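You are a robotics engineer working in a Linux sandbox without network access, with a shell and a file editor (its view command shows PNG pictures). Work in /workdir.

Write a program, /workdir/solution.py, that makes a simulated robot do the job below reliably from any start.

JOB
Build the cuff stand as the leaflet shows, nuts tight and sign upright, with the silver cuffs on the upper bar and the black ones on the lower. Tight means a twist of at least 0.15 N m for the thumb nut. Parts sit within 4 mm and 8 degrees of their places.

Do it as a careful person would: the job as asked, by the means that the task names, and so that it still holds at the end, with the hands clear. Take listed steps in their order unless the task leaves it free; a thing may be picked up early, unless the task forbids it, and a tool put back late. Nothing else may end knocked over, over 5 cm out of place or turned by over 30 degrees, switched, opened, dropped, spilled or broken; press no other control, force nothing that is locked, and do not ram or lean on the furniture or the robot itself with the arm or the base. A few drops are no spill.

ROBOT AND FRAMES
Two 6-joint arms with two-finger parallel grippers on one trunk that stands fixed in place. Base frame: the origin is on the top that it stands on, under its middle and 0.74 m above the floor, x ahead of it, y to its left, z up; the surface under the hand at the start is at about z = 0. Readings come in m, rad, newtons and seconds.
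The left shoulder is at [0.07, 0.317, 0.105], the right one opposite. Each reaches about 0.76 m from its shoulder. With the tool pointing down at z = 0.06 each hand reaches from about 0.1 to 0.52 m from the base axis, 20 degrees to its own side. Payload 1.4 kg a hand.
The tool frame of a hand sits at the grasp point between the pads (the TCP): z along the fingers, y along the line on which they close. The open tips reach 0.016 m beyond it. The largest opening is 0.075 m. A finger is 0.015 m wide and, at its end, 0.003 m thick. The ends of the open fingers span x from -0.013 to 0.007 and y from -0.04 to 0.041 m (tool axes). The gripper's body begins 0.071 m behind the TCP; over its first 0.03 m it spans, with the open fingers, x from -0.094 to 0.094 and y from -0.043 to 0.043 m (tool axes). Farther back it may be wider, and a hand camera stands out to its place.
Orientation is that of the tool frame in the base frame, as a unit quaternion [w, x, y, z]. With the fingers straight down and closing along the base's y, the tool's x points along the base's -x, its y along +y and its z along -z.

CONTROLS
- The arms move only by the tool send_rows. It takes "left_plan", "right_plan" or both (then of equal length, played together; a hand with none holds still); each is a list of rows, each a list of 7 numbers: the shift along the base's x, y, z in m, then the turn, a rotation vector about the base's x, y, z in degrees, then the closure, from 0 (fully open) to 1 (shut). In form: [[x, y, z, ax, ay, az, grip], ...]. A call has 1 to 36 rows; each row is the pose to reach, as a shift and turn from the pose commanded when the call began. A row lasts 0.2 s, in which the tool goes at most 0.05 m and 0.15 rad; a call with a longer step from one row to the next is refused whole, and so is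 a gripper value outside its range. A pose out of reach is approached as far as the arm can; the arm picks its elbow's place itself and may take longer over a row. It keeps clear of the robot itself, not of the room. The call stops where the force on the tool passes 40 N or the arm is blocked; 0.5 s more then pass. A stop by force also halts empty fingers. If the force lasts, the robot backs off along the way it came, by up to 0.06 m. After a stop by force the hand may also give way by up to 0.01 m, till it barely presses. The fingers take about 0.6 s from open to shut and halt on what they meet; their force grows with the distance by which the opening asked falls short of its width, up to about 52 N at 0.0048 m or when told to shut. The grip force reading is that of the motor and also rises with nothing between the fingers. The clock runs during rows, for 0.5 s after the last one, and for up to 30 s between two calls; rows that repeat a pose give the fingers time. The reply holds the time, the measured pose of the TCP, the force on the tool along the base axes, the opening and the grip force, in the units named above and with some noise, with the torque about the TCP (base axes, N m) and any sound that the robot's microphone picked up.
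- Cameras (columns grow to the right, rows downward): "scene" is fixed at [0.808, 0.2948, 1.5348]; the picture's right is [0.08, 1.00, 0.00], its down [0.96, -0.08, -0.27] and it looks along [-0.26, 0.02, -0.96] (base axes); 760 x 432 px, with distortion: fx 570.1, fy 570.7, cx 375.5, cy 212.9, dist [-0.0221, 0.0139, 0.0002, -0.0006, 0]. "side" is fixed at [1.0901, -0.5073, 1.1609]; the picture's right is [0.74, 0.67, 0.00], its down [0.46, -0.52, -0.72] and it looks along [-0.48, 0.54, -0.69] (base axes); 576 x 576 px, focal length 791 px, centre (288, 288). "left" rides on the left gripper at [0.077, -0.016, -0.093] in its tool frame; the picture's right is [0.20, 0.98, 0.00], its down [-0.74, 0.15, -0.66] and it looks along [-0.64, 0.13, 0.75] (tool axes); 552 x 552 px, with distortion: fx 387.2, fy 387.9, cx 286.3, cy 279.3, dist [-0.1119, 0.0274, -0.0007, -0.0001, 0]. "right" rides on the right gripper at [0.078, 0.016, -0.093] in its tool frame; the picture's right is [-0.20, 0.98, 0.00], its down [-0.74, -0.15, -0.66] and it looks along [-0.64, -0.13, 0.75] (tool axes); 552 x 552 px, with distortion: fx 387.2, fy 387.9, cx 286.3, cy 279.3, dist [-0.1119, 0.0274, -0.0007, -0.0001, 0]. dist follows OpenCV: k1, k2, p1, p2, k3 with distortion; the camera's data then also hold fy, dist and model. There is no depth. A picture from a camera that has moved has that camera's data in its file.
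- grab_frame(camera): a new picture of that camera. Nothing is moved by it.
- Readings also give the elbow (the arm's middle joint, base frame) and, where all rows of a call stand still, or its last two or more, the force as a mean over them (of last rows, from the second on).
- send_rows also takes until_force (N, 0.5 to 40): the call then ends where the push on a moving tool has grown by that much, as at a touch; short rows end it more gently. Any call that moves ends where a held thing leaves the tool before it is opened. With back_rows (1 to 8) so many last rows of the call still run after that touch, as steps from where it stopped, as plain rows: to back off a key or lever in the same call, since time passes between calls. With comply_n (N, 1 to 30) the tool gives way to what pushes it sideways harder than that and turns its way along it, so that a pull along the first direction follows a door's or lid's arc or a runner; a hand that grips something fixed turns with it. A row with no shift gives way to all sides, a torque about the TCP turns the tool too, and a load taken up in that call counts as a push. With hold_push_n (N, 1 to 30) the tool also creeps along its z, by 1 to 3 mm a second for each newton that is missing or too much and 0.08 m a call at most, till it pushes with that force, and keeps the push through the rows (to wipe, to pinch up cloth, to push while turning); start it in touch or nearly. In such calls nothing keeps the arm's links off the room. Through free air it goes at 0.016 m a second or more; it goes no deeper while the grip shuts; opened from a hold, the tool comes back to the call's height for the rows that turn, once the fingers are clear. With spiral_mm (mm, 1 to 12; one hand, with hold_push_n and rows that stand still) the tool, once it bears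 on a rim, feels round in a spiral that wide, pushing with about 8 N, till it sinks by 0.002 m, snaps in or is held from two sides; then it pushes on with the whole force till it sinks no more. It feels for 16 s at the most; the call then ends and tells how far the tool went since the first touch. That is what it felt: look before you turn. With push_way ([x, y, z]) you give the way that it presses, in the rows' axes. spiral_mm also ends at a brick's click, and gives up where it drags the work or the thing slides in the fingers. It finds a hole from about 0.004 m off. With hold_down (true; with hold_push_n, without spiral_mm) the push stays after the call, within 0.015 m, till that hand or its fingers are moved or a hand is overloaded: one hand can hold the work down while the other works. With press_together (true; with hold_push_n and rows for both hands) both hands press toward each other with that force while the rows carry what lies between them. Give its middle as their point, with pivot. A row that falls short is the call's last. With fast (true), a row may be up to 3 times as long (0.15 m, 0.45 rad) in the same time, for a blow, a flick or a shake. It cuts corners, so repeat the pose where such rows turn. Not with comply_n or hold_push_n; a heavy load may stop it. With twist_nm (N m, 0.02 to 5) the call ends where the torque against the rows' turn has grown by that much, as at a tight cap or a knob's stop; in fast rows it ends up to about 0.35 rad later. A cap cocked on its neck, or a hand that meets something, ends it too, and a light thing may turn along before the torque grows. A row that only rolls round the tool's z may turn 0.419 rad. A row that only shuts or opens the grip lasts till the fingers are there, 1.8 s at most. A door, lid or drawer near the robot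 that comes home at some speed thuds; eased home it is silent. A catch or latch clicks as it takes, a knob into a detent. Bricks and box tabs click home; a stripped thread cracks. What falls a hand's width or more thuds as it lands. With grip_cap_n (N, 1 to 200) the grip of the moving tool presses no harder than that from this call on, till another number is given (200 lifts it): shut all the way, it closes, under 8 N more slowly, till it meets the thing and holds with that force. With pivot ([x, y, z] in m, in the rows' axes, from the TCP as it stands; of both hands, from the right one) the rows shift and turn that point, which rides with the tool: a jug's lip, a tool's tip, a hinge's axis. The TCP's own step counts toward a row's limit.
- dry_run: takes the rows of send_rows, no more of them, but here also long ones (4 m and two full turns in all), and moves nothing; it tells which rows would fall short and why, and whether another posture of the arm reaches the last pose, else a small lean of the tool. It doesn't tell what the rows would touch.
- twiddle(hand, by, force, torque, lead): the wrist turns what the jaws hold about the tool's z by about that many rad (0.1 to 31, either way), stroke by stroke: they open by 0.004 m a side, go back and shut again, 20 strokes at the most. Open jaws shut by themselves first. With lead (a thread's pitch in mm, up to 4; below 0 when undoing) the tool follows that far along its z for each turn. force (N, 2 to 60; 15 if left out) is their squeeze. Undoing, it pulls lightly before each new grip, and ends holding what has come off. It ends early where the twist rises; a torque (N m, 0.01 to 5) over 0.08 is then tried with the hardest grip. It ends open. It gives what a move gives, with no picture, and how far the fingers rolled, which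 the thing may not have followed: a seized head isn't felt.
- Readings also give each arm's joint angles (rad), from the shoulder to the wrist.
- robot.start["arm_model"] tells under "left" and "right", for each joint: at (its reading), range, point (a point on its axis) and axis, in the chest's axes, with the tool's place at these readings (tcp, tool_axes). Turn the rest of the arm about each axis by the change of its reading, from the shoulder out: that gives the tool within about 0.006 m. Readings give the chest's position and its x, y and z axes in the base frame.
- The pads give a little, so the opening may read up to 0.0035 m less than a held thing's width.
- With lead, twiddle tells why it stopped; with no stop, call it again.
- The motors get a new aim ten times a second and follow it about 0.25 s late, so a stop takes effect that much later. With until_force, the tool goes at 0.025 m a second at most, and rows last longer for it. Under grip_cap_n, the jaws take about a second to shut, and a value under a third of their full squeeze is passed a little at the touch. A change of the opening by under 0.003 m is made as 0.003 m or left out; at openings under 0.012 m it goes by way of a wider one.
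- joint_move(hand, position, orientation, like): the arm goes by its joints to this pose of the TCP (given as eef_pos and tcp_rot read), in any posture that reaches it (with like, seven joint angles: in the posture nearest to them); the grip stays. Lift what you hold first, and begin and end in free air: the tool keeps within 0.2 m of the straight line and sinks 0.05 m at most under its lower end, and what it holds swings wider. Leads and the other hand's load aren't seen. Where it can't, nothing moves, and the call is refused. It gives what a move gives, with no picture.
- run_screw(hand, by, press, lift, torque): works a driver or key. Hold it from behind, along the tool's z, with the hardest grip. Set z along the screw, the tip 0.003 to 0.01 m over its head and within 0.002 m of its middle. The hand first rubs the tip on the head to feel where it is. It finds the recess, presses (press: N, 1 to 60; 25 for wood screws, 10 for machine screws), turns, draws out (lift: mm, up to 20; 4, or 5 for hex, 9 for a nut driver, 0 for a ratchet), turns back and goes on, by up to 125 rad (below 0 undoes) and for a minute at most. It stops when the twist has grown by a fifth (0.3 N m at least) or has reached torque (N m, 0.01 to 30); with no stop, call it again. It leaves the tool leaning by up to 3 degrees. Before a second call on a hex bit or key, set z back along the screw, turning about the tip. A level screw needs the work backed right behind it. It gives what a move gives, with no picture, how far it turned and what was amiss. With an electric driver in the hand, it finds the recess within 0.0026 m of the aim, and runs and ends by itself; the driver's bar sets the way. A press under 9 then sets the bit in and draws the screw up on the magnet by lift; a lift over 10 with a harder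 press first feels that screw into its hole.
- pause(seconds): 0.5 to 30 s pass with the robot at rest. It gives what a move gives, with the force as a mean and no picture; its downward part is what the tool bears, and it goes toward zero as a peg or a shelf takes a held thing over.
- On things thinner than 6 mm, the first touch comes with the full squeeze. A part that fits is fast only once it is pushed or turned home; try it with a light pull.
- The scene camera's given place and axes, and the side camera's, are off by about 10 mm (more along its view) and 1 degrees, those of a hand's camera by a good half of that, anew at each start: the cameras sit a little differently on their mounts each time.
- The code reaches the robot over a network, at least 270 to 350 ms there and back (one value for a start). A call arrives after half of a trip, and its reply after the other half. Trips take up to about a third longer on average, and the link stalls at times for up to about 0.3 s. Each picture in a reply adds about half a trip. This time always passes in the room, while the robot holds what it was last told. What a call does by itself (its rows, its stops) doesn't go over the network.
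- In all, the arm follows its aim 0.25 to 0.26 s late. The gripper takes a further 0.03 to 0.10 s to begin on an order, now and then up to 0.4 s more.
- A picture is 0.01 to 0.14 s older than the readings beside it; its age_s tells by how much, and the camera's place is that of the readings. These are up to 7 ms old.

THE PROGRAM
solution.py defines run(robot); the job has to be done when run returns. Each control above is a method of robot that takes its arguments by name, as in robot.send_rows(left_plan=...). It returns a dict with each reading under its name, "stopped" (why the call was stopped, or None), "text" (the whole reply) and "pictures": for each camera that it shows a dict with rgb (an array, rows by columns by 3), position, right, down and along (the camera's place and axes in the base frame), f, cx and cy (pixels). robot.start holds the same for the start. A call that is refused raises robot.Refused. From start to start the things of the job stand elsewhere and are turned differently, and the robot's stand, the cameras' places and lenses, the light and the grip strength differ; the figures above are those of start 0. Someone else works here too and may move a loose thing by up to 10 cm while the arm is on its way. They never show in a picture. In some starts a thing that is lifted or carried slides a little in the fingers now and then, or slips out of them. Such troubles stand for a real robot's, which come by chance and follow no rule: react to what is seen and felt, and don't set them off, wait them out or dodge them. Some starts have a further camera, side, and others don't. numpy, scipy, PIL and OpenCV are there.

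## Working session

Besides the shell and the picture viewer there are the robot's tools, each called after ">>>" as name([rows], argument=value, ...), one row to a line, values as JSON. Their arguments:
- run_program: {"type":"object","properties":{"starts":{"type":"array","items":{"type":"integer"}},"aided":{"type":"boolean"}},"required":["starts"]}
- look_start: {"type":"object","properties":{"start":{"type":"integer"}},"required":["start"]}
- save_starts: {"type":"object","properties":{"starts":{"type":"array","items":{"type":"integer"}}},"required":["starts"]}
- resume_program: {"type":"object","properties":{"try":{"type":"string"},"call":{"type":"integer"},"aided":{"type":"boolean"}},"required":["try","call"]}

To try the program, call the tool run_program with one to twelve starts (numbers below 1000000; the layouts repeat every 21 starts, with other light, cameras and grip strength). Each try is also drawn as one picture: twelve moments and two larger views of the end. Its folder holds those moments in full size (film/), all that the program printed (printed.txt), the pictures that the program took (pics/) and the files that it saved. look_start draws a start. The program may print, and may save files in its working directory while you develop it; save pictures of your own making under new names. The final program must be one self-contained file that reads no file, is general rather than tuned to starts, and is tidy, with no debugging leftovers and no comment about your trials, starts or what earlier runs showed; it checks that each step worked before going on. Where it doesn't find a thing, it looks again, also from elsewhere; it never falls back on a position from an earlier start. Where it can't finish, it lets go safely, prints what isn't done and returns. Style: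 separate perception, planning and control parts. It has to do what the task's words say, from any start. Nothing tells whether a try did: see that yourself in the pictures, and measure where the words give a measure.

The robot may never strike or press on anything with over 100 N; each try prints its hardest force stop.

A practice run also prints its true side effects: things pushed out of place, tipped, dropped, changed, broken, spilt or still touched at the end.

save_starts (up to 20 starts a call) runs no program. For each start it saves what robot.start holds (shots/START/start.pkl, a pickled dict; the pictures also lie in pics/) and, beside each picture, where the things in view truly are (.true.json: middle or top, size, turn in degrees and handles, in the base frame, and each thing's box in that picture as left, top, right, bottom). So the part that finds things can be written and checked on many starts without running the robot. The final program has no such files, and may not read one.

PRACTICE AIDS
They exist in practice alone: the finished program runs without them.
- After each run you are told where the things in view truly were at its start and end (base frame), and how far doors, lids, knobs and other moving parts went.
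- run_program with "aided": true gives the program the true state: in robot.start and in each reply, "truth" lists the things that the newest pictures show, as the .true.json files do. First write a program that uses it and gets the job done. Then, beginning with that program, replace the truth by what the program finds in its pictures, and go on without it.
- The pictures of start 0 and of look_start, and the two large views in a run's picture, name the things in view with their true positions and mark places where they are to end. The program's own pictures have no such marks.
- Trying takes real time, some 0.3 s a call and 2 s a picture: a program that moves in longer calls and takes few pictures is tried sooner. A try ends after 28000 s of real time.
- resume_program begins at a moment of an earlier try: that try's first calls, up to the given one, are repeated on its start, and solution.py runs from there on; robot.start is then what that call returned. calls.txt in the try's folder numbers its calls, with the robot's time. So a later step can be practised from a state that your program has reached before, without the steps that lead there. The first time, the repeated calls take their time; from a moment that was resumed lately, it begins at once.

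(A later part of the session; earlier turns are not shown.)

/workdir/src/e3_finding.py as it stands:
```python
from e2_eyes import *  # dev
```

```bash
cd /workdir; cat src/d_parts.py src/c_vision.py
```

```text
from b_arm import *  # dev


# ----------------------------------------------------------------------------------------------
# The parts: their shapes (mm), how they may be held, and where the leaflet puts them
# ----------------------------------------------------------------------------------------------

BOARD_TOP = 0.009
BASE_HEIGHT = 0.026
SLOT_Y, SLOT_DEPTH, SHORT_Y, TALL_Y, HOLE = -63.2, 10, -22.2, 51.95, 14.95
SHORT_BODY, TALL_BODY, TENON, SPIGOT, STUD = 60, 145, 19, 46, 10
BAR_LENGTH, BAR_WIDTH = 228, 46
CUFF_LENGTH, CUFF_WIDTH, CUFF_BORE, CUFF_GAP, CUFF_PLACE = 45, 65, 59, 25 * DEG, 56


def turns(axes, angles):
    """A stack of poses, turned about the axes by the angles."""
    T = np.tile(np.eye(4), (len(angles), 1, 1))
    T[:, :3, :3] = Rotation.from_rotvec(np.asarray(axes) * np.asarray(angles)[:, None]).as_matrix()
    return T


def shifts(x=0.0, y=0.0, z=0.0):
    """A stack of poses, shifted by so many mm."""
    offsets = np.stack(np.broadcast_arrays(x, y, z), axis=-1) * MM
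    T = np.tile(np.eye(4), offsets.shape[:-1] + (1, 1))
    T[..., :3, 3] = offsets
    return T


def pinch(random, count, tilt, depths):
    """Tool poses that pinch the origin along y from above, tilted about y by up to so many degrees."""
    depth = random.uniform(*depths, count)
    return (turns(Z, np.pi * random.integers(2, size=count)) @ turns(Y, random.uniform(-tilt, tilt, count) * DEG)
            @ turn(Y, np.pi) @ shifts(x=4.5 - 0.42 * depth, z=-depth))


class Kind:
    """A sort of part. Its z is up once it is fitted; twins are the turns that leave it the same."""
    weight = 0.0
    squeeze = 30
    blur = spread(0.15, 0.1)
    twins = [pose()]
    rests = []

    def grasps(self, random, count):
        """Tool poses in the part's axes, the width held, and how much each is to be avoided."""
        raise NotImplementedError


class Board(Kind):
    shape = Shape([box(840, 340, (-9, 0))], spacing=8)


class Holder(Kind):
    shape = Shape([box(60, 40, (0, 14))])


class Base(Kind):
    shape = Shape([box(200, 156, (-26, 0))], rectangle(0, SHORT_Y, HOLE, HOLE, 0) + rectangle(0, TALL_Y, HOLE, HOLE, 0)
                  + rectangle(0, SLOT_Y, 82, 4.2, 0), 3)
    balls = np.array([(x, y, -24, 2) for x in np.linspace(-98, 98, 13) for y in np.linspace(-76, 76, 10)]) * MM
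    weight, squeeze = 0.45, 200
    blur = spread(0.1, 0.03)
    rests = [shift(z=BASE_HEIGHT)]
    hole_grasps = [shift(y=(SHORT_Y + TALL_Y) / 2 * MM) @ turn(Z, side) @ turn(Y, 142 * DEG) @ shift(x=-0.006, z=-0.015)
                   for side in (0, np.pi)]


class Sign(Kind):
    shape = Shape([box(80, 3, 45)])
    balls = np.array([(x, 0, z, 2) for x in np.linspace(-38, 38, 9) for z in (-20.5, -10, 0, 10, 20.5)]) * MM
    twins = [pose(), turn(Z, np.pi)]
    weight = 0.015

    def grasps(self, random, count):
        x, z = random.uniform(-25, 25, count), random.uniform(3, 14, count)
        G = shifts(x=x, z=z) @ pinch(random, count, 60, (4, 9))
        return G, np.full(count, 3 * MM), (x / 25) ** 2 + 1 + G[:, 2, 2]


class Post(Kind):
    twins = [turn(Z, k * np.pi / 2) for k in range(4)]
    squeeze = 45

    def __init__(self, body):
        self.body, top = body, body + SPIGOT
        self.shape = Shape([prism(4, [(-TENON, 11.5), (2.85 - TENON, 14.1), (0, 14.1)]), box(20, 20, (0, body), 1.05),
                            prism(4, [(body, 10.05), (top - 5.5, 10.05), (top, 4.6)]),
                            prism(16, [(top, 4.6), (top + STUD - 1, 4.6), (top + STUD + 0.2, 2.6)])], spacing=1.5)
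        self.balls = np.array([(0, 0, z, 10 if 10 <= z <= body - 10 else 7)
                               for z in range(7 - TENON, top + STUD, 8)]) * MM
        self.weight = 0.03 + 0.0003 * body
        self.rests = [shift(z=0.01) @ turn(Y, np.pi / 2) @ shift(z=-body / 2 * MM)]

    def grasps(self, random, count):
        z = random.uniform(12, self.body - 7, count)
        G = (shifts(z=z) @ turns(Z, np.pi / 2 * random.integers(4, size=count)) @ turn(Y, np.pi / 2)
             @ pinch(random, count, 50, (6, 11)))
        return G, np.full(count, 20 * MM), ((z - 0.7 * self.body) / 60) ** 2


class Bar(Kind):
    shape = Shape([box(33, BAR_WIDTH, BAR_WIDTH), prism(48, [(-114, 37), (-108, 46), (108, 46), (114, 37)], 0)],
                  rectangle(0, 0, 12, 12, 23) + rectangle(0, 0, 12, 12, -23, -1))
    balls = np.array([(x, 0, 0, 23) for x in np.linspace(-95, 95, 15)]) * MM
    twins = [pose(), turn(Z, np.pi), turn(X, np.pi), turn(Y, np.pi)]
    weight, squeeze = 0.15, 50
    rests = [shift(z=0.023)]

    def grasps(self, random, count):
        on_block = random.random(count) < 0.4
        x = np.where(on_block, random.uniform(-5, 5, count), random.choice([-1, 1], count) * random.uniform(29, 40, count))
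        roll = np.where(on_block, np.pi / 2 * random.integers(4, size=count), random.uniform(-np.pi, np.pi, count))
        G = (shifts(x=x) @ turns(X, roll) @ shifts(z=on_block * random.uniform(0, 12, count))
             @ pinch(random, count, 42, (2, 10)))
        return G, np.full(count, BAR_WIDTH * MM), (x / 30) ** 2


class Nut(Kind):
    shape = Shape([prism(24, [(-6, 24), (6, 24)])], circle(6.8, 6) + circle(6.8, -6, -1), 1.5)
    balls = np.array([(6 * np.cos(a), 6 * np.sin(a), 0, 6) for a in np.arange(6) * np.pi / 3]) * MM
    twins = [turn(Z, k * np.pi / 12) @ flip for flip in (pose(), turn(X, np.pi)) for k in range(24)]
    weight = 0.04
    rests = [shift(z=0.006)]

    def grasps(self, random, count):
        G = (turns(X, np.pi * random.integers(2, size=count)) @ turns(Z, random.uniform(0, np.pi, count))
             @ shifts(z=random.uniform(1, 3, count)) @ pinch(random, count, 42, (8, 12)))
        return G, np.full(count, 24 * MM), 0 * G[:, 0, 0]


class Cuff(Kind):
    twins = [pose(), turn(Z, np.pi)]
    weight, squeeze = 0.06, 25

    def __init__(self):
        angles = np.linspace(CUFF_GAP - np.pi, np.pi - CUFF_GAP, 19)
        ring = np.c_[0 * angles, np.sin(angles), np.cos(angles)]
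        self.shape = Shape([prism(24, [(-CUFF_LENGTH / 2, CUFF_WIDTH), (CUFF_LENGTH / 2, CUFF_WIDTH)], 0)])
        self.balls = np.array([(*(x * X + (CUFF_WIDTH + CUFF_BORE) / 4 * way), 1.5)
                               for x in (-21, 0, 21) for way in ring]) * MM
        self.rests = [shift(z=CUFF_WIDTH / 2 * np.cos(CUFF_GAP) * MM)]

    def grasps(self, random, count):
        by_rims = random.random(count) < 0.5
        x = random.uniform(-8, 8, count)
        across = shifts(x=x) @ turns(X, random.uniform(-40, 40, count) * DEG) @ pinch(random, count, 80, (3, 9))
        rims = (turns(X, random.uniform(-100, 100, count) * DEG) @ shifts(z=(CUFF_WIDTH + CUFF_BORE) / 4)
                @ turn(Z, np.pi / 2) @ pinch(random, count, 25, (8, 10)))
        return (np.where(by_rims[:, None, None], rims, across), np.where(by_rims, CUFF_LENGTH, CUFF_WIDTH) * MM,
                np.where(by_rims, 1.0, (x / 12) ** 2))


BOARD, HOLDER, BASE, SIGN, BAR, NUT = Board(), Holder(), Base(), Sign(), Bar(), Nut()
SHORT_POST, TALL_POST, SILVER_CUFF, BLACK_CUFF = Post(SHORT_BODY), Post(TALL_BODY), Cuff(), Cuff()

Step = namedtuple('Step', 'name kind seat way')


def from_above(travel, y=0.0, z=0.0):
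    """A way down onto a place: well over it, just before the parts meet, half on, home."""
    return shifts(y=y, z=z + np.array([travel + 14, travel + 3, travel / 2, 0]))


def from_end(side):
    """A cuff's way along a bar: off its end, just before it, half on, at its place, hanging."""
    clear = (BAR_LENGTH + CUFF_LENGTH) / 2
    return shifts(x=side * np.array([clear + 20, clear + 6, clear - 40, CUFF_PLACE, CUFF_PLACE]),
                  z=np.array([0, 0, 0, 0, (BAR_WIDTH - CUFF_BORE) / 2]))


LEAFLET = [
    Step('sign', SIGN, 'base', from_above(SLOT_DEPTH, SLOT_Y, 22.5 - SLOT_DEPTH)),
    Step('short post', SHORT_POST, 'base', from_above(TENON, SHORT_Y)),
    Step('tall post', TALL_POST, 'base', from_above(TENON, TALL_Y)),
    Step('lower bar', BAR, 'short post', from_above(SPIGOT + STUD, z=SHORT_BODY + BAR_WIDTH / 2)),
    Step('upper bar', BAR, 'tall post', from_above(SPIGOT + STUD, z=TALL_BODY + BAR_WIDTH / 2)),
    Step('lower nut', NUT, 'short post', from_above(STUD - 1, z=SHORT_BODY + BAR_WIDTH + 6)),
    Step('upper nut', NUT, 'tall post', from_above(STUD - 1, z=TALL_BODY + BAR_WIDTH + 6)),
    Step('first silver cuff', SILVER_CUFF, 'upper bar', from_end(1)),
    Step('second silver cuff', SILVER_CUFF, 'upper bar', from_end(-1)),
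    Step('first black cuff', BLACK_CUFF, 'lower bar', from_end(1)),
    Step('second black cuff', BLACK_CUFF, 'lower bar', from_end(-1)),
]
from d_parts import *  # dev


# ----------------------------------------------------------------------------------------------
# Perception: pictures, and matching a shape's edges to them
# ----------------------------------------------------------------------------------------------

def sample(image, pixels):
    """The image's values at fractional pixels."""
    flat = np.float32(pixels).reshape(-1, 2)
    count = len(flat)
    grid = np.resize(flat, (count // 1000 + 1, 1000, 2))
    values = cv2.remap(image, grid, None, cv2.INTER_LINEAR, borderMode=cv2.BORDER_REPLICATE)
    return values.reshape(-1, *image.shape[2:])[:count].reshape(*np.shape(pixels)[:-1], *image.shape[2:])


class Picture:
    DIRECTIONS, GAMMA = 12, 2.2

    def __init__(self, data):
        self.rgb = np.float32(data['rgb'])
        self.size = np.array(self.rgb.shape[1::-1])
        self.focal = np.array([data['f'], data.get('fy', data['f'])])
        self.centre = np.array([data['cx'], data['cy']])
        self.lens = np.array(data.get('dist', np.zeros(5)), float)
        axes = np.array([data['right'], data['down'], data['along']]).T
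        self.given_pose = pose(data['position'], Rotation.from_matrix(axes).as_matrix())
        smooth = cv2.GaussianBlur(self.rgb, (0, 0), 0.8)
        red, green, blue = np.moveaxis(smooth, 2, 0)
        total = red + green + blue + 60
        self.tones = np.dstack([np.sqrt(total / 100), 3 * (red - green) / total,
                                1.5 * (red + green - 2 * blue) / total])
        self.slopes = [cv2.Scharr(self.tones, -1, 1 - k, k, scale=1 / 32) for k in (0, 1)]
        self.light = cv2.GaussianBlur((self.rgb / 255) ** self.GAMMA, (0, 0), 0.6)
        self.edge_maps = {}

    def project(self, points):
        """Pixels of points that are given in the camera's axes."""
        flat = points[..., :2] / np.maximum(points[..., 2:], 1e-3)
        x, y = flat[..., :1], flat[..., 1:]
        k1, k2, p1, p2, k3 = self.lens
        r2 = np.minimum(x * x + y * y, 1.6)
        skew = np.clip(2 * (p1 * y + p2 * x), -0.01, 0.01)
        bent = flat * (1 + r2 * (k1 + r2 * (k2 + r2 * k3)) + skew) + r2 * np.array([p2, p1])
        return bent * self.focal + self.centre

    def rays(self, pixels):
        matrix = np.array([[self.focal[0], 0, self.centre[0]], [0, self.focal[1], self.centre[1]], [0, 0, 1]])
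        flat = cv2.undistortPoints(np.reshape(pixels, (-1, 1, 2)).astype(float), matrix, self.lens)[:, 0]
        return np.c_[flat, np.ones(len(flat))]

    def contains(self, pixels, border=4):
        return ((pixels > border) & (pixels < self.size - 1 - border)).all(-1)

    def edge_map(self, reach):
        """For each edge direction, how near (within about reach pixels) a clear edge is: 0 to 1."""
        if reach not in self.edge_maps:
            if reach == 1:
                maps = self._thin_edges()
            else:
                maps = self.edge_map(reach // 2)
                kernel = cv2.getStructuringElement(cv2.MORPH_ELLIPSE, (reach // 2 * 2 + 1,) * 2)
                maps = [cv2.blur(cv2.dilate(m, kernel), kernel.shape) for m in maps]
            self.edge_maps[reach] = np.array(maps)
        return self.edge_maps[reach]

    def _thin_edges(self):
        gx, gy = self.slopes
        along, across = (gx * gx - gy * gy).sum(2), 2 * (gx * gy).sum(2)
        strength = np.sqrt(np.hypot(along, across))
        angle = np.arctan2(across, along) / 2
        grid, step = np.float32(np.mgrid[:self.size[1], :self.size[0]][::-1]), (np.cos(angle), np.sin(angle))
        beside = [cv2.remap(strength, *(grid + k * np.array(step)), cv2.INTER_LINEAR) for k in (-1, 1)]
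        floor = np.median(strength)
        clear = np.maximum(strength - 1.5 * floor, 0)
        clear = clear / (clear + 0.015) * (strength >= np.maximum(*beside))
        maps = [clear * np.maximum(np.cos(2 * (angle - k * np.pi / self.DIRECTIONS)), 0) ** 4
                for k in range(self.DIRECTIONS)]
        return [np.minimum(2 * cv2.GaussianBlur(np.float32(m), (0, 0), 0.9), 1) for m in maps]

    def edges_across(self, pixels, normals, reach):
        """Offset along each normal to the likeliest edge, and that edge's clearness from 0 to 1."""
        steps = np.arange(-reach - 1, reach + 1.01, 0.5)
        tangents = normals[:, ::-1] * [1, -1]
        line = pixels[:, None] + steps[:, None] * normals[:, None]
        gx, gy = (np.mean([sample(g, line + k * tangents[:, None]) for k in (-1.2, 0, 1.2)], axis=0)
                  for g in self.slopes)
        across = np.linalg.norm(gx * normals[:, :1, None] + gy * normals[:, 1:, None], axis=2)
        along = np.linalg.norm(gx * tangents[:, :1, None] + gy * tangents[:, 1:, None], axis=2)
        before, middle, after = across[:, :-2], across[:, 1:-1], across[:, 2:]
        clear = np.maximum(middle - 1.5 * along[:, 1:-1] - 0.003, 0) * ((middle >= before) & (middle > after))
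        clear = clear / (clear + 0.015)
        best = (clear * np.exp(-0.5 * (steps[1:-1] / (0.7 * reach)) ** 2)).argmax(1)
        return self._settle(pixels, normals, tangents, steps[best + 1]), clear[np.arange(len(best)), best]

    def _settle(self, pixels, normals, tangents, offsets):
        """Moves each offset to where the light changes fastest; blur does not shift that place."""
        steps = np.arange(-2.5, 2.6, 0.5)
        line = pixels[:, None] + (offsets[:, None] + steps)[..., None] * normals[:, None]
        light = np.mean([sample(self.light, line + k * tangents[:, None]) for k in (-1.2, 0, 1.2)], axis=0)
        change = np.linalg.norm(light[:, 2:] - light[:, :-2], axis=2)
        change = np.maximum(change - 0.6 * change[:, 2:-2].max(1, keepdims=True), 0) + 1e-9
        return offsets + change @ steps[1:-1] / change.sum(1)


class Sight:
    """The edge points of a shape that show in a picture when the shape is at T (camera's axes)."""

    def __init__(self, picture, shape, T, screens):
        self.picture = picture
        shown = shape.seen_from(inverse(T)[:3, 3])
        points = carry(T, shape.points[shown])
        keep = (points[:, 2] > 0.02) & picture.contains(picture.project(points))
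        for screen, S, margin in screens:
            back = inverse(S)
            keep[keep] = ~screen.blocks(carry(back, points[keep]), back[:3, 3], margin)
        self.points, self.tangents = shape.points[shown[keep]], shape.tangents[shown[keep]]
        self.move(T)

    def move(self, T):
        """Pixels, edge normals and the pixels' change with a small motion of the shape."""
        project = self.picture.project
        points = carry(T, self.points)
        self.pixels = project(points)
        gain = np.stack([(project(points + 1e-5 * axis) - self.pixels) / 1e-5 for axis in T[:3, :3].T], axis=2)
        along = np.einsum('nij,nj->ni', gain, self.tangents)
        self.normals = unit(along[:, ::-1] * [1, -1])
        self.weights = np.linalg.norm(along, axis=1) * points[:, 2] / self.picture.focal[0]
        self.gains = np.concatenate([gain, np.cross(self.points[:, None], gain)], axis=2)

    def doubt(self, covariance):
        """How many pixels the edges may be off."""
        return np.sqrt(np.einsum('nij,jk,nik->n', self.gains, covariance, self.gains).mean())


class Match:
    """A shape's pose in the camera's axes, what the picture tells about it, and how well it fits."""

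    def __init__(self, T, information=None, share=0.0, count=0):
        self.T, self.share, self.count = T, share, count
        self.information = np.zeros((6, 6)) if information is None else information


def search_edges(picture, shape, T, covariance, screens, random):
    """Coarse search: the few poses within the covariance whose edges lie best on the picture's."""
    sight = Sight(picture, shape, T, screens)
    if len(sight.points) < 8 or sight.doubt(covariance) < 1.5:
        return [T]
    pick = random.permutation(len(sight.points))[:160]
    points, normals, weights = sight.points[pick], sight.normals[pick], sight.weights[pick]
    layer = np.round(np.arctan2(normals[:, 1], normals[:, 0]) / np.pi * picture.DIRECTIONS).astype(int)
    layer %= picture.DIRECTIONS
    weights = weights / np.sqrt(np.bincount(layer // 2)[layer // 2])
    root = np.linalg.cholesky(covariance + 1e-14 * np.eye(6))
    doubt = sight.doubt(covariance)

    def scores(draws, reach):
        motions = draws @ root.T
        turned = np.einsum('kij,nj->kni', Rotation.from_rotvec(motions[:, 3:]).as_matrix(), points)
        pixels = picture.project(carry(T, turned + motions[:, None, :3]))
        u, v = np.moveaxis(np.clip(np.round(pixels), 0, picture.size - 1).astype(int), 2, 0)
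        hits = np.where(picture.contains(pixels, 0), picture.edge_map(reach)[layer, v, u], 0.2)
        return hits @ weights / weights.sum() - 0.004 * (draws ** 2).sum(1)

    reaches = [r for r in (16, 8, 4, 2, 1) if r <= max(doubt / 1.5, 2)]
    draws = 1.3 * random.standard_normal((1500, 6))
    flat = sight.gains[pick].reshape(-1, 6) @ root
    for reach in reaches:
        stride = np.linalg.cholesky(np.linalg.inv(np.eye(6) * 3 + flat.T @ flat / len(pick) / (0.5 * reach) ** 2))
        for _ in range(3):
            best = distinct(draws[np.argsort(-scores(draws, reach))], flat[::8], 0.6 * reach, 20)
            draws = np.vstack([best, np.repeat(best, 25, 0) + random.standard_normal((25 * len(best), 6)) @ stride.T])
    best = distinct(draws[np.argsort(-scores(draws, 1))], flat[::8], 2.0, 3)
    return [nudged(T, root @ draw) for draw in best]


def distinct(draws, gains, gap, count):
    """The first draws that differ from one another by gap pixels."""
    places = draws[:400] @ gains.T
    free, chosen = np.ones(len(places), bool), []
    while free.any() and len(chosen) < count:
        chosen.append(free.argmax())
        free &= ((places - places[chosen[-1]]) ** 2).mean(1) > gap ** 2
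    return draws[chosen]


def refine_edges(picture, shape, T, expected, covariance, screens):
    """Fine fit of the edges, starting at T and held lightly to the expected pose."""
    prior = np.linalg.inv(covariance + 1e-14 * np.eye(6))
    for step, reach in enumerate((4, 3, 3, 2, 2, 2)):
        if step % 2 == 0:
            sight = Sight(picture, shape, T, screens)
            if len(sight.points) < 8:
                return Match(expected)
        offsets, clear = picture.edges_across(sight.pixels, sight.normals, reach)
        gains = np.einsum('ni,nij->nj', sight.normals, sight.gains)
        worth = sight.weights * min(1.0, 60 / sight.weights.sum()) / 0.6 ** 2
        motion, pull = np.zeros(6), prior @ motion_between(T, expected)
        for _ in range(4):
            weights = worth * clear / (1 + ((offsets - gains @ motion) / (0.3 * reach)) ** 2) ** 2
            information = (gains.T * weights) @ gains
            motion = np.linalg.solve(information + prior, gains.T @ (weights * offsets) + pull)
        T = nudged(T, motion)
        sight.move(T)
    hits = np.minimum(clear / 0.4, 1) * np.exp(-0.5 * (offsets - gains @ motion) ** 2)
    return Match(T, information, hits @ sight.weights / sight.weights.sum(), len(hits))


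def match_edges(picture, shape, expected, covariance, screens=()):
    random = np.random.default_rng(0)
    prior = np.linalg.inv(covariance + 1e-14 * np.eye(6))

    def merit(match):
        off = motion_between(expected, match.T)
        return match.share - 0.004 * off @ prior @ off

    starts = search_edges(picture, shape, expected, covariance, screens, random)
    return max((refine_edges(picture, shape, T, expected, covariance, screens) for T in starts), key=merit)
```

```bash
cd /workdir; cat src/e_belief.py src/e2_eyes.py src/g_control.py
```

```text
from c_vision import *  # dev


# ----------------------------------------------------------------------------------------------
# Perception: one Kalman filter over the arm's errors, the cameras' places and the things' poses
# ----------------------------------------------------------------------------------------------

def adjoint(T):
    """Carries a small motion from a pose's own axes to those that the pose is given in."""
    A = np.kron(np.eye(2), T[:3, :3])
    A[:3, 3:] = np.cross(T[:3, 3], T[:3, :3].T).T
    return A


def level_spread(T, shifts_mm, turns_deg):
    """Like spread, but given along the world's axes for a thing at T."""
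    A = np.kron(np.eye(2), T[:3, :3].T)
    return A @ spread(shifts_mm, turns_deg) @ A.T


class Frame:
    """A pose, with its small motion for a change in each of the filter's unknowns."""

    def __init__(self, T, gain):
        self.T, self.gain = T, gain

    def __matmul__(self, other):
        T, gain = (other.T, other.gain) if isinstance(other, Frame) else (other, 0)
        return Frame(self.T @ T, adjoint(inverse(T)) @ self.gain + gain)

    def inverse(self):
        return Frame(inverse(self.T), -adjoint(self.T) @ self.gain)


class Body:
    """Something with a pose of its own, which is given in its parent's axes or the world's."""

    def __init__(self, name, kind, slot):
        self.name, self.kind, self.slot = name, kind, slot
        self.T = self.parent = None


class Belief:
    OFFSET_DOUBT = np.array([1.5, 1.5, 1.5, 2.5, 2.5, 2.5]) * DEG
    FLEX = np.array([0, 0.05, 0.05, 0.4, 0.4, 0.4]) * DEG
    PLAY = np.array([0, 0, 0, 0.1, 0.1, 0.1]) * DEG
    WOBBLE = np.array([0.08, 0.05, 0.06, 0.12, 0.12, 0.12]) * DEG

    def __init__(self, arm, posture):
        self.arm, self.posture, self.opening, self.load = arm, posture, FULL_OPENING, 0.0
        self.errors = np.array([np.zeros(6), self.FLEX, self.PLAY, np.zeros(6)])
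        self.P = np.diag(np.r_[self.OFFSET_DOUBT, 0.7 * self.FLEX, 0.8 * self.PLAY, self.WOBBLE] ** 2)
        self.bodies = []
        self.hand = Body('hand', None, None)
        self.foot, self.camera = self.add('foot'), self.add('camera')
        self.place(self.foot, pose(arm.foot), spread((8, 5, 3), (0.5, 0.8, 0.3)))
        self.place(self.camera, CAMERA_MOUNT, spread((3, 4, 5.5), 0.4), self.hand)

    def add(self, name, kind=None):
        body = Body(name, kind, slice(len(self.P), len(self.P) + 6))
        self.P = np.pad(self.P, (0, 6))
        self.bodies.append(body)
        return body

    def __getitem__(self, name):
        return next(body for body in self.bodies if body.name == name)

    def things(self):
        return [body for body in self.bodies if body.kind and body.T is not None]

    def place(self, body, T, covariance, parent=None):
        """Forgets all about the body and starts from this pose."""
        body.T, body.parent = T, parent
        self.P[body.slot], self.P[:, body.slot] = 0, 0
        self.loosen(body, covariance)

    def loosen(self, body, covariance):
        self.P[body.slot, body.slot] += covariance

    def attach(self, body, parent):
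        """From now on the body moves with that parent, or with nothing."""
        frame = self.frame(body) if parent is None else self.between(parent, body)
        change = np.eye(len(self.P))
        change[body.slot] = frame.gain
        self.P = change @ self.P @ change.T
        body.T, body.parent = frame.T, parent

    def arrive(self, posture):
        """A new reading of the joints; the more a joint has turned, the less its wobble is known."""
        turned = np.abs(posture - self.posture)
        kept = np.r_[np.ones(18), np.exp(-turned / 0.05 - turned.max() / 0.3), np.ones(len(self.P) - 24)]
        self.P *= np.outer(kept, kept)
        self.P[18:24, 18:24] += np.diag(self.WOBBLE ** 2 * (1 - kept[18:24] ** 2))
        self.errors[3] *= kept[18:24]
        self.posture = posture

    def _error_terms(self, postures):
        torques = self.arm.weight_torques(postures, self.load)
        return np.stack([np.ones_like(torques), torques, np.tanh(torques / 0.05), np.ones_like(torques)], axis=-2)

    def true_postures(self, readings):
        return readings + (self._error_terms(readings) * self.errors).sum(-2)

    def readings_for(self, postures):
        guess = 2 * postures - self.true_postures(postures)
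        return guess + postures - self.true_postures(guess)

    @property
    def stand(self):
        """Carries the arm's own axes to the world's."""
        return self.foot.T @ pose(-self.arm.foot)

    def frame(self, body):
        gain = np.zeros((6, len(self.P)))
        if body is self.hand:
            tools = self.arm.forward(self.true_postures(self.posture) + 1e-5 * np.eye(7, 6, -1))
            joints = np.array([motion_between(tools[0], T) / 1e-5 for T in tools[1:]]).T
            gain[:, :24] = np.hstack([joints * terms for terms in self._error_terms(self.posture)])
            return self.frame(self.foot) @ pose(-self.arm.foot) @ Frame(tools[0], gain)
        gain[:, body.slot] = np.eye(6)
        own = Frame(body.T, gain)
        return own if body.parent is None else self.frame(body.parent) @ own

    def between(self, origin, body):
        return self.frame(origin).inverse() @ self.frame(body)

    def where(self, body):
        if body is self.hand:
            return self.stand @ self.arm.forward(self.true_postures(self.posture))
        return body.T if body.parent is None else self.where(body.parent) @ body.T

    def doubt(self, frame):
        return frame.gain @ self.P @ frame.gain.T

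    def spot_doubt(self, body, origin=None):
        """How far the body's origin may be off, in the world or from another body."""
        frame = self.frame(body) if origin is None else self.between(origin, body)
        return np.sqrt(np.trace(self.doubt(frame)[:3, :3]))

    def observe(self, frame, T, information):
        """Takes in that the frame is at T, as surely as the information matrix says."""
        weight = information @ np.linalg.inv(np.eye(6) + self.doubt(frame) @ information)
        blend_in = self.P @ frame.gain.T @ weight
        change = blend_in @ motion_between(frame.T, T)
        self.P = self.P - blend_in @ frame.gain @ self.P
        self.P = (self.P + self.P.T) / 2
        self.errors += change[:24].reshape(4, 6)
        for body in self.bodies:
            if body.T is not None:
                body.T = nudged(body.T, change[body.slot])
from e_belief import *  # dev


# ----------------------------------------------------------------------------------------------
# Perception: what the hand camera tells about things whose places are roughly known
# ----------------------------------------------------------------------------------------------

class Eyes:
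    def __init__(self, robot, belief):
        self.robot, self.belief = robot, belief
        self.picture = None

    def snap(self):
        belief = self.belief
        self.picture = Picture(self.robot.grab_frame(camera='left')['pictures']['left'])
        belief.arrive(belief.arm.backward(self.picture.given_pose @ inverse(CAMERA_MOUNT)))
        self.hand, self.fingers = hand_shape(belief.opening)

    def screens(self, body):
        """What may hide the body, in the camera's axes."""
        belief = self.belief
        eye = inverse(belief.where(belief.camera))
        others = [(other.kind.shape, eye @ belief.where(other), 0.7 * MM) for other in belief.things()
                  if other is not body and other.kind is not BOARD]
        return [(self.hand, inverse(belief.camera.T), 0.8 * MM), *others]

    def share_in_view(self, body):
        """How much of the body's edges should show in the picture."""
        T, shape = self.belief.between(self.belief.camera, body).T, body.kind.shape
        if not self.picture.contains(self.picture.project(carry(T, shape.points))).any():
            return 0.0
        shown = len(Sight(self.picture, shape, T, self.screens(body)).points)
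        return shown / max(len(shape.seen_from(inverse(T)[:3, 3])), 1)

    def see_fingers(self):
        frame = self.belief.between(self.belief.camera, self.belief.hand)
        match = match_edges(self.picture, self.fingers, frame.T, self.belief.doubt(frame) + spread(0.3, 0.1))
        note('fingers', match, frame)  # dev
        if match.share > 0.6:
            self.belief.observe(frame, match.T, floored(match.information, spread(0.1, 0.03)))

    def see(self, body):
        """Whether the body shows about where it is believed to be; if so, the belief is sharpened."""
        belief, kind = self.belief, body.kind
        frame = belief.between(belief.camera, body)
        doubt = 2 * belief.doubt(frame) + spread(0.5, 0.2)
        match = match_edges(self.picture, kind.shape, frame.T, doubt, self.screens(body))
        off = motion_between(frame.T, match.T)
        seen = match.share > 0.6 and match.count > 25 and off @ np.linalg.solve(doubt, off) < 20
        note(body.name, match, frame, seen, belief)  # dev
        if seen:
            belief.observe(frame, match.T, floored(match.information, kind.blur))
        return seen


def floored(information, covariance):
    """The information that is left when a further error is reckoned with."""
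    return information @ np.linalg.inv(np.eye(6) + covariance @ information)


def note(name, match, frame, seen=None, belief=None):  # dev
    K = np.repeat([1000, 57.3], 3)  # dev
    print('      see', name, seen, 'share %.2f n %d' % (match.share, match.count), 'off', np.round(motion_between(frame.T, match.T) * K, 1), '' if belief is None else 'sd %s' % np.round(np.sqrt(np.diag(belief.doubt(frame))) * K, 1))  # dev
from f_planning import *  # dev
VERBOSE = True  # dev


# ----------------------------------------------------------------------------------------------
# Control: rows for the left hand. Postures and poses are the true ones, as the belief has them
# ----------------------------------------------------------------------------------------------

def read_pose(reply, side='left'):
    return pose(reply[f'{side}_eef_pos'], Rotation.from_quat(np.roll(reply[f'{side}_tcp_rot'], -1)).as_matrix())


class Hand:
    ROW_SHIFT, ROW_TURN, MOST_ROWS = 0.045, 0.14, 36
    SOFTNESS = 1 / np.array([300, 300, 300, 13, 13, 13])

    def __init__(self, robot, belief):
        self.robot, self.belief, self.arm = robot, belief, belief.arm
        self._read(robot.start)
        self._take_measured_pose()
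        self.asked_opening, self.squeeze = belief.opening, 200

    def _read(self, reply):
        self.reply = reply
        self.belief.arrive(self.arm.backward(read_pose(reply)))
        self.belief.opening = reply['left_width']

    def _take_measured_pose(self):
        self.aim, self.target, self.trim = read_pose(self.reply), self.belief.posture, np.zeros(6)

    @property
    def T(self):
        return self.belief.where(self.belief.hand)

    @property
    def wanted(self):
        """The pose that the tool was last sent to."""
        return self.belief.stand @ self.arm.forward(self.belief.true_postures(self.target))

    @property
    def posture(self):
        return self.belief.true_postures(self.belief.posture)

    def posture_for(self, T):
        return self.arm.backward(inverse(self.belief.stand) @ T)

    def play(self, readings, openings=None, **stops):
        """One row for each posture, given as the joints are to read it. Tells whether a stop came."""
        readings = np.array(readings)
        openings = np.broadcast_to(self.asked_opening if openings is None else openings, len(readings))
        sag = self.SOFTNESS * (self.arm.weight_torques(readings, self.belief.load) - self.arm.weight_torques(readings, 0))
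        aims = self.arm.forward(readings + self.trim - sag)
        for first in range(0, len(aims), self.MOST_ROWS):
            part = slice(first, first + self.MOST_ROWS)
            rows = [[*(T[:3, 3] - self.aim[:3, 3]), *rotation_vector(T[:3, :3] @ self.aim[:3, :3].T) / DEG,
                     np.clip(1 - opening / FULL_OPENING, 0, 1)] for T, opening in zip(aims[part], openings[part])]
            reply = self.robot.send_rows(left_plan=np.array(rows).tolist(), grip_cap_n=self.squeeze, **stops)
            self._read(reply)
            if VERBOSE: print('     >', len(rows), 'rows t', reply['time'], 'trail', np.round(motion_between(self.arm.forward(readings[part][-1]), read_pose(reply))[:3] @ read_pose(reply)[:3, :3].T * 1000, 1), np.round((self.belief.posture - readings[part][-1]) / DEG, 1), 'F', reply['left_contact_force'], 'T', reply['left_torque'], 'w', reply['left_width'], reply['left_grip_force'], *[l for l in reply['text'].split('\n') if not l.startswith(('left_', 'right_', 'chest', 'time', 'left joints allow'))])  # dev
            self.aim, self.target, self.asked_opening = aims[part][-1], readings[part][-1], openings[part][-1]
            if reply['stopped'] or 'as far as the arm can' in reply['text']:
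                self._take_measured_pose()
                if stops and reply['stopped']:
                    return True
                raise Trouble(f"the arm was stopped ({reply['stopped'] or 'out of reach'})")
        return False

    def paced(self, corners, pace):
        """Rows that lead through these postures, starting and ending gently."""
        fine = np.vstack([corners[0], *(np.linspace(a, b, int(np.abs(b - a).max() / 0.01) + 2)[1:]
                                        for a, b in zip(corners, corners[1:]))])
        tools = self.arm.forward(fine)
        moved = np.linalg.norm(np.diff(tools[:, :3, 3], axis=0), axis=1)
        turned = np.linalg.norm(np.diff(tools[:, :3, :3], axis=0), axis=(1, 2)) / np.sqrt(2)
        way = np.r_[0, np.cumsum(np.maximum(moved / self.ROW_SHIFT, turned / self.ROW_TURN) / pace + 1e-9)]
        count = int(way[-1] + 2.7)
        speeds = np.minimum(np.minimum(np.arange(count), np.arange(count)[::-1]) * 0.4 + 0.4, 1)
        marks = np.cumsum(speeds) / speeds.sum() * way[-1]
        return np.stack([np.interp(marks, way, joint) for joint in fine.T], axis=1)

    def follow(self, postures, pace=0.95, opening=None):
        """Moves straight in the joints' space from posture to posture, slowing down at each."""
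        corners = [self.target, *self.belief.readings_for(np.array(postures))]
        self.play(np.vstack([self.paced(pair, pace) for pair in zip(corners, corners[1:])]), opening)

    def line(self, *poses, pace=0.3, opening=None, **stops):
        """Moves the tool along straight lines through the poses."""
        steps = [blend(A, B, share) for A, B in zip((self.wanted, *poses), poses) for share in np.linspace(0, 1, 7)[1:]]
        postures = self.posture_for(np.array(steps))
        if np.isnan(postures).any():
            raise Trouble('a pose is out of reach')
        return self.play(self.paced([self.target, *self.belief.readings_for(postures)], pace), opening, **stops)

    def learn_trim(self, share=0.6):
        """In free air: from now on, lead the soft joints by a share of what they trail."""
        self.trim = np.clip(self.trim + share * (self.target - self.belief.posture), -0.05, 0.05)

    def settle(self, T, within=0.9 * MM, tries=3):
        """Brings the tool to the pose in free air."""
        self.line(T)
        for _ in range(tries):
            distance, angle = apart(self.T, T)
            if distance < within and angle < within / 0.08:
                break
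            self.learn_trim(0.7)
            self.line(T)

    def grip(self, opening, squeeze=200):
        self.squeeze = squeeze
        self.play([self.target] * 2, opening)
```

```bash
cd /workdir; cat src/f_planning.py
```

```text
from e3_finding import *  # dev


# ----------------------------------------------------------------------------------------------
# Planning: what is in the way, how to hold a part, where to look from, and how to get there
# ----------------------------------------------------------------------------------------------

Grasp = namedtuple('Grasp', 'T width opening cost')
Plan = namedtuple('Plan', 'cost grasp way')
NO_PLAN = Plan(np.inf, None, None)
JOINT_REACH = np.array([0.45, 0.45, 0.35, 0.25, 0.2, 0.13])
BACK_OFF, LIFT, LET_GO = 0.045, 0.035, 0.009
HOLE_OPENING, HOLE_GRIP = 0.069, (TALL_Y - SHORT_Y - HOLE) * MM


class Room:
    """The things that the arm has to keep clear of."""

    def __init__(self, belief, placed):
        self.belief, self.arm, self.stand, self.placed = belief, belief.arm, belief.stand, placed
        self.solids = [(solid, inverse(T), carry(T, solid.corners).min(0), carry(T, solid.corners).max(0))
                       for shape, T in placed for solid in shape.solids]

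    def gaps(self, centres, radii, horizon=0.04):
        """For each set of balls, its least distance from anything, the table included."""
        low, high = (centres - radii[:, None]).min(1) - horizon, (centres + radii[:, None]).max(1) + horizon
        gaps = np.minimum(low[:, 2] + horizon, horizon)
        for solid, back, least, most in self.solids:
            near = ((low < most) & (high > least)).all(1)
            if near.any():
                gaps[near] = np.minimum(gaps[near], (solid.distance(carry(back, centres[near])) - radii).min(1))
        return gaps

    def side_gaps(self, kind, poses):
        """For a part lying at each pose, its least distance from the things around it."""
        raised = Room(self.belief, [(shape, shift(z=1) @ T) for shape, T in self.placed if shape is not BOARD.shape])
        return raised.gaps(carry(shift(z=1) @ poses, kind.balls[:, :3]), kind.balls[:, 3])

    def clearances(self, postures, openings, held=None):
        """How far the fingers, and how far all the rest, are from touching anything."""
        tools = self.stand @ self.arm.forward(postures)
        links, thick = self.arm.link_balls(postures)
        links = carry(self.stand, links)
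        riders = PALM_BALLS if held is None else np.vstack([PALM_BALLS, held])
        centres = carry(tools, riders[:, :3])
        outer = slice(len(PALM_BALLS) - 3, None)
        own = np.linalg.norm(centres[:, outer, None] - links[:, None, :14], axis=-1) - riders[outer, 3:] - thick[:14]
        rest = np.min([self.gaps(centres, riders[:, 3]), self.gaps(links[:, 3:], thick[3:]), own.min((1, 2)) + 0.01], 0)
        return self.gaps(carry(tools, opened_fingers(openings)), FINGER_BALLS[:, 3]), rest

    def postures(self, tools):
        return self.arm.backward(inverse(self.stand) @ tools)

    def joint_strain(self, moves):
        """For each row of tool poses, a cost of coming near the joints' ends."""
        room = self.arm.room(self.postures(moves)).min(-1)
        return np.where(room > 2 * DEG, 2 * np.exp(-np.abs(room) / (5 * DEG)), np.inf)

    def space_strain(self, moves, openings):
        """For each row of tool poses, a cost of coming near things."""
        count, length = moves.shape[:2]
        gaps = self.clearances(self.postures(moves).reshape(-1, 6), np.repeat(openings, length))
        fingers, rest = (gap.reshape(count, length).min(1) for gap in gaps)
        strain = 2 * np.exp(-np.abs(fingers) / (2 * MM)) + 4 * np.exp(-np.abs(rest) / (6 * MM))
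        return np.where((fingers > 0.7 * MM) & (rest > 4 * MM), strain, np.inf)

    def hides(self, point, eyes):
        """For each eye, whether something stands between it and the point."""
        line = point + (eyes - point)[:, None] * np.linspace(0.25, 0.9, 14)[:, None]
        return self.gaps(line, np.zeros(14)) < 0.006


def cheapest(floors, extra, enough=12, batch=60):
    """Costs floors + extra(indices), worked out only for the likeliest candidates; else infinite."""
    costs = np.full(len(floors), np.inf)
    order = np.argsort(floors)[:min(np.isfinite(floors).sum(), 4000)]
    for first in range(0, len(order), batch):
        chosen = order[first:first + batch]
        if (costs <= floors[chosen[0]] + (first > 500) * 10).sum() >= enough:
            break
        costs[chosen] = floors[chosen] + extra(chosen)
    return costs


def taking(tools):
    """The poses on the way to each grasp and up from it."""
    return np.stack([tools @ shift(z=-BACK_OFF), tools @ shift(z=-BACK_OFF / 2), tools @ shift(z=-0.01), tools,
                     shift(z=LIFT) @ tools], axis=-3)


def leaving(way, grasps):
    """The poses that bring a part along its way with each grasp, and the hand back from its end."""
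    tools = np.array(way) @ grasps[..., None, :, :]
    return np.concatenate([tools, tools[..., -1:, :, :] @ shifts(z=[-12, -35])], axis=-3)


class Planner:
    def __init__(self, belief):
        self.belief, self.arm = belief, belief.arm
        self.fixtures = []
        self.random = np.random.default_rng(1)
        self.pools = {}

    def keep_out(self, board, other_hand):
        """The leaflet's corner behind the board, the trunk, the arm's own foot and the other arm."""
        corners = carry(board, BOARD.shape.corners)
        rear, middle = corners[:, 0].min(), corners[:, 1].mean()
        self.fixtures = [
            (Shape([box((-200, 0), 600, (0, 300))], spacing=500), shift(rear - 0.01, middle + 0.34) @ turn(Y, -27 * DEG)),
            (Shape([prism(12, [(0, 100), (90, 100)]), prism(12, [(0, 50), (900, 50)])], spacing=500), pose()),
            (Shape([box((-40, 45), 204, (0, 8)), prism(12, [(0, 100), (60, 100)])], spacing=500), pose(self.arm.foot)),
            (Shape([box((-110, 400), 150, (-300, 130))], spacing=500), other_hand)]

    def margin(self):
        """The clearance to keep on the way, which is wider as long as the arm's errors are unknown."""
        return 0.018 + 1.5 * self.belief.spot_doubt(self.belief.hand, self.belief['base'])

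    def room(self, *leave_out):
        belief = self.belief
        placed = [(body.kind.shape, belief.where(body)) for body in belief.things()
                  if body.parent is not belief.hand and body not in leave_out]
        return Room(belief, self.fixtures + placed)

    def pool(self, kind):
        """Many grasps of a part in which only the pads come near it."""
        if kind not in self.pools:
            tools, widths, costs = kind.grasps(self.random, 5000)
            openings = np.minimum(widths + self.random.choice([9, 14, 20], len(widths)) * MM, FULL_OPENING)
            fingers = kind.shape.distance(carry(tools, opened_fingers(widths + 4 * MM))) - FINGER_BALLS[:, 3]
            palm = (kind.shape.distance(carry(tools, PALM_BALLS[:, :3])) - PALM_BALLS[:, 3]).min(1)
            costs = costs + 4 * np.exp(-np.abs(palm) / (4 * MM)) + 2 * np.exp(-(openings - widths) / (6 * MM))
            good = (fingers.min(1) > 1 * MM) & (palm > 3 * MM)
            if kind.rests:
                ups = np.unique(np.round([(rest @ twin)[2] for rest in kind.rests for twin in kind.twins], 5), axis=0)
                balls = np.concatenate([opened_fingers(openings), np.tile(PALM_BALLS[:, :3], (len(tools), 1, 1))], 1)
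                balls, radii = carry(tools, balls), np.r_[FINGER_BALLS[:, 3], PALM_BALLS[:, 3] + 5 * MM]
                good &= np.max([(balls @ up[:3] + up[3] - radii).min(1) for up in ups], axis=0) > 1.5 * MM
            self.pools[kind] = Grasp(tools[good], widths[good], openings[good], costs[good])
        return self.pools[kind]

    def transfer(self, kind, start, ways, room):
        """The best plan to take a part at start and bring it along one of the ways."""
        pool, ways = self.pool(kind), np.array(ways)
        takes = taking(start @ pool.T)
        usable = np.flatnonzero(np.isfinite(room.joint_strain(takes)))
        usable = self.random.permutation(usable)[:20000 // len(ways)]
        leaves = np.array([leaving(way, pool.T[usable]) for way in ways])
        floors = pool.cost[usable] + room.joint_strain(takes[usable]) + room.joint_strain(leaves)

        def extra(chosen):
            way, k = np.unravel_index(chosen, floors.shape)
            strain = room.space_strain(takes[usable[k]], pool.opening[usable[k]])
            go = np.isfinite(strain)
            if go.any():
                strain[go] += room.space_strain(leaves[way[go], k[go]], pool.width[usable[k[go]]] + LET_GO)
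            return strain

        costs = cheapest(floors.ravel(), extra, 3)
        if not np.isfinite(costs).any():
            return NO_PLAN
        way, k = np.unravel_index(costs.argmin(), floors.shape)
        return Plan(costs.min(), Grasp(*(field[usable[k]] for field in pool)), ways[way])

    def best_grasps(self, kind, moves, openings, room, count=40):
        """The pool's indices that serve best for one of the stacks of moves, and their costs."""
        pool = self.pool(kind)
        floors = pool.cost + room.joint_strain(moves)
        floors = floors + self.random.random(floors.shape)
        flat, openings = moves.reshape(-1, *moves.shape[2:]), np.tile(openings, len(moves))
        costs = cheapest(floors.ravel(), lambda k: room.space_strain(flat[k], openings[k]), 2 * count)
        costs = costs.reshape(floors.shape).min(0)
        best = np.argsort(costs)[:min(count, np.isfinite(costs).sum())]
        return best, costs[best]

    def free_rests(self, kind, room, count=250):
        """Poses in which a part could lie on a free, handy place of the board."""
        board, tries = self.belief.where(self.belief['board']), 25 * count
        spots = board @ shifts(self.random.uniform(-400, 400, tries), self.random.uniform(-150, 150, tries))
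        rests = spots @ turns(Z, self.random.uniform(-np.pi, np.pi, tries)) @ kind.rests[0]
        corners = carry(inverse(board) @ rests, kind.shape.corners)
        reach = np.linalg.norm(rests[:, :2, 3] - self.arm.foot[:2], axis=1)
        rests = rests[(np.abs(corners[..., :2]) < [0.405, 0.155]).all((1, 2)) & (reach > 0.17) & (reach < 0.46)]
        return rests[room.side_gaps(kind, rests) > 0.018][:count]

    def from_rest(self, kind, indices, costs):
        """For these grasps of the pool, the twins with which they come from above at a part that lies."""
        twins = np.array(kind.twins)
        which, twin = np.nonzero((kind.rests[0] @ twins @ self.pool(kind).T[indices, None])[..., 2, 2] < -0.5)
        keep = self.random.permutation(len(which))[:120]
        return indices[which[keep]], twins[twin[keep]], costs[which[keep]]

    def regrasp(self, kind, start, ways, room):
        """A plan that lays a part down where it can be taken anew for one of the ways."""
        pool, rests = self.pool(kind), self.free_rests(kind, room)
        ways = np.array(ways)[self.random.permutation(len(ways))[:6]]
        sides = [self.from_rest(kind, *self.best_grasps(kind, moves, openings, room, 80)) for moves, openings in (
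            (taking(start @ pool.T)[None], pool.opening),
            (np.array([leaving(way, pool.T) for way in ways]), pool.width + LET_GO))]
        best = NO_PLAN
        if not (len(rests) and all(len(indices) for indices, _, _ in sides)):
            return best
        moves = [taking(rests[:, None] @ twins @ pool.T[indices]) for indices, twins, _ in sides]
        floors = [costs + room.joint_strain(move) for (_, _, costs), move in zip(sides, moves)]
        for k in np.argsort(floors[0].min(1) + floors[1].min(1))[:40]:
            first, last = (cheapest(floor[k], lambda i: room.space_strain(move[k, i], pool.opening[indices[i]]), 1, 20)
                           for (indices, _, _), move, floor in zip(sides, moves, floors))
            if first.min() + last.min() < best.cost:
                index, twin, _ = (field[first.argmin()] for field in sides[0])
                way = np.array([shift(z=LIFT) @ rests[k] @ twin, rests[k] @ twin])
                best = Plan(first.min() + last.min(), Grasp(*(field[index] for field in pool)), way)
        return best

    def stand_strain(self, base):
        """Builds the stand in thought on a base at that pose: how hard the hardest steps would be."""
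        places, costs = {'base': base}, []
        placed = self.room(*(body for body in self.belief.things() if body.kind not in (BOARD, HOLDER))).placed
        placed.append((BASE.shape, base))
        for step in LEAFLET:
            way, pool = places[step.seat] @ step.way, self.pool(step.kind)
            if step.kind not in (SIGN, NUT):
                moves = np.array([leaving(way @ twin, pool.T) for twin in step.kind.twins])
                found = self.best_grasps(step.kind, moves, pool.width + LET_GO, Room(self.belief, placed), 20)[1]
                costs.append(found[-1] if len(found) == 20 else 10)
            places[step.name] = way[-1]
            placed.append((step.kind.shape, way[-1]))
        return np.linalg.norm(costs)

    def base_move(self, count=6000):
        """A plan that brings the base to where the stand can be built with ease, slot toward the arm."""
        belief, random = self.belief, self.random
        start, board = belief.where(belief['base']), belief.where(belief['board'])
        room, foot = self.room(belief['base']), belief.foot.T[:3, 3]
        bearing, reach = random.uniform(-55, 35, count) * DEG, random.uniform(0.23, 0.36, count)
        skew = random.choice([-1, 1], count) * random.uniform(20, 68, count) * DEG
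        goals = turns(Z, bearing + skew - np.pi / 2)
        goals[:, :3, 3] = np.c_[foot[:2] + reach[:, None] * np.c_[np.cos(bearing), np.sin(bearing)],
                                np.full(count, BOARD_TOP + BASE_HEIGHT)]
        over = (np.abs(carry(inverse(board) @ goals, BASE.shape.corners)[..., :2]) - [0.42, 0.17]).max((1, 2))
        gaps = room.side_gaps(BASE, goals)
        costs = (((np.abs(skew) - 48 * DEG) / (18 * DEG)) ** 2 + ((reach - 0.3) / 0.05) ** 2 + np.maximum(over, 0) / 0.02
                 + np.linalg.norm(goals[:, :2, 3] - start[:2, 3], axis=1) / 0.15 + 3 * np.exp(-np.abs(gaps) / 0.015))
        order = [k for k in np.argsort(costs) if gaps[k] > 0.008 and over[k] < 0.04]
        plans = []
        for k in order[:400]:
            if any(apart(goals[k], plan.way[-1])[0] < 0.03 and apart(goals[k], plan.way[-1])[1] < 0.2 for plan in plans):
                continue
            plan = self.base_carry(start, goals[k], room)
            if plan.grasp:
                plans.append(plan._replace(cost=plan.cost + costs[k] + self.stand_strain(goals[k])))
                if len(plans) == 4:
                    break
        return min(plans, key=lambda plan: plan.cost, default=NO_PLAN)

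    def base_carry(self, start, goal, room):
        """The lowest way for the base, held with a fingertip in each of its holes."""
        best, shares = NO_PLAN, np.linspace(0, 1, 17)
        twist = wrap(heading(goal[:3, 0]) - heading(start[:3, 0]))
        for angle in (twist, twist - np.copysign(2 * np.pi, twist)):
            path = turns(Z, heading(start[:3, 0]) + shares * angle)
            path[:, :3, 3] = goal[:3, 3] + (1 - shares[:, None]) * (start[:3, 3] - goal[:3, 3]) * [1, 1, 0]
            for grasp in BASE.hole_grasps:
                for lift in (0.015, 0.03, 0.065, 0.08):
                    way = np.array([start, *(shift(z=lift) @ path), goal])
                    tools = np.array([shift(z=0.03) @ start, *way, shift(z=0.03) @ goal])[None] @ grasp
                    cost = room.joint_strain(tools)[0] + lift / 0.03
                    if cost < best.cost and room.gaps(carry(way[1:-1], BASE.balls[:, :3]), BASE.balls[:, 3]).min() > 0.01:
                        cost += room.space_strain(tools, [HOLE_OPENING])[0]
                        if cost < best.cost:
                            best = Plan(cost, Grasp(grasp, HOLE_GRIP, HOLE_OPENING, 0), way)
        return best

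    def nut_stroke(self, nut):
        """The widest swing of the tool about a nut's axis: its poses, in the nut's axes, clockwise."""
        room, centre, best = self.room(nut), self.belief.where(nut), []
        centre = pose(centre[:3, 3])
        swing = turns(Z, np.arange(360, -360, -6) * DEG)
        for tilt in (0, 15, 25, 32, 38, 44):
            tools = swing @ shift(z=0.003) @ turn(Y, (180 - tilt) * DEG) @ shift(x=0.0003, z=-0.01)
            good = room.joint_strain((centre @ tools)[:, None]) < 1
            good[good] = room.space_strain((centre @ tools[good])[:, None], np.full(good.sum(), 0.036)) < 2
            ends = np.flatnonzero(np.diff(np.r_[0, good, 0])).reshape(-1, 2)
            for first, last in ends:
                if min(last - first, 24) > len(best) + 2:
                    spare = max(last - first - 24, 0) // 2
                    best = tools[first + spare:last - spare]
        if len(best) < 5:
            raise Trouble('no room to turn the nut')
        return best

    def viewpoint(self, point, near, opening, distance=0.17, target=None, held=None, count=600):
        """A posture close to near in which the hand camera sees the point past the fingertips."""
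        random, room = self.random, self.room()
        tools = (turns(Z, random.uniform(-np.pi, np.pi, count)) @ turns(Y, random.uniform(-70, 15, count) * DEG)
                 @ turn(Y, np.pi))
        rays = unit(np.c_[random.uniform(-0.1, 0.15, count), random.uniform(-0.42, -0.22, count), np.ones(count)])
        ranges = distance * random.uniform(0.9, 1.5, count)
        seen = carry(self.belief.camera.T, rays * ranges[:, None])
        tools[:, :3, 3] = point - np.einsum('nij,nj->ni', tools[:, :3, :3], seen)
        postures, eyes = room.postures(tools), (tools @ self.belief.camera.T)[:, :3, 3]
        floors = (room.joint_strain(tools[:, None]) + 2 * ranges / distance + 2 * (1 - unit(eyes - point)[:, 2])
                  + 5 * np.linalg.norm((np.nan_to_num(postures) - near) * JOINT_REACH, axis=1))
        others, margin = self.room(target), self.margin()

        def extra(k):
            gaps = np.minimum(*room.clearances(postures[k], np.full(len(k), opening), held))
            return np.where(gaps > min(margin, 0.039), 3.0 * others.hides(point, eyes[k]), np.inf)

        costs = cheapest(floors, extra, 1)
        if not np.isfinite(costs).any():
            raise Trouble('no place to look from')
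        return postures[costs.argmin()]

    def route(self, start, goal, opening, held=None):
        """Postures that lead from start to goal, well clear of everything where there is room."""
        room = self.room()

        def gaps(postures):
            return np.minimum(*room.clearances(postures, np.full(len(postures), opening), held))

        ends = np.array([start, goal])
        end_gaps = gaps(ends)

        def free(a, b, margin):
            postures = np.linspace(a, b, int(np.abs(b - a) @ JOINT_REACH / 0.012) + 2)
            away = np.linalg.norm((postures[:, None] - ends) * JOINT_REACH, axis=2)
            needed = np.minimum(margin, (np.minimum(end_gaps, margin) - 1 * MM + 0.15 * away).min(1))
            return (gaps(postures) >= needed).all()

        wide = min(self.margin(), 0.039)
        for margin, count in ((wide, 0), (wide, 80), (0.7 * wide, 200), (0.4 * wide, 400)):
            raised = np.array([0, -0.35, 1.35, 0.9, np.pi / 2, 0])
            nodes = start + self.random.choice([0, 0, 0.25, 0.5, 0.75, 1, 1], (count, 1)) * (goal - start)
            nodes += self.random.random((count, 1)) * (raised - nodes) * [0, 1, 1, 1, 0.6, 0.3]
            nodes += self.random.standard_normal((count, 6)) * self.random.random((count, 1)) * 0.07 / JOINT_REACH
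            nodes = nodes[self.arm.room(nodes) > 4 * DEG]
            nodes = np.vstack([ends, nodes[gaps(nodes) > margin]]) if len(nodes) else ends
            lengths = np.linalg.norm((nodes[:, None] - nodes) * JOINT_REACH, axis=2) + 0.01
            tried = set()
            while len(tried) < 250:
                _, before = dijkstra(lengths, indices=0, return_predecessors=True)
                if before[1] < 0:
                    break
                path = [1]
                while path[-1]:
                    path.append(before[path[-1]])
                for a, b in zip(path, path[1:]):
                    if (a, b) not in tried:
                        tried.add((a, b))
                        if not free(nodes[a], nodes[b], margin):
                            lengths[a, b] = lengths[b, a] = 0
                            break
                else:
                    return nodes[path[-2::-1]]
        raise Trouble('no free way for the arm')
```

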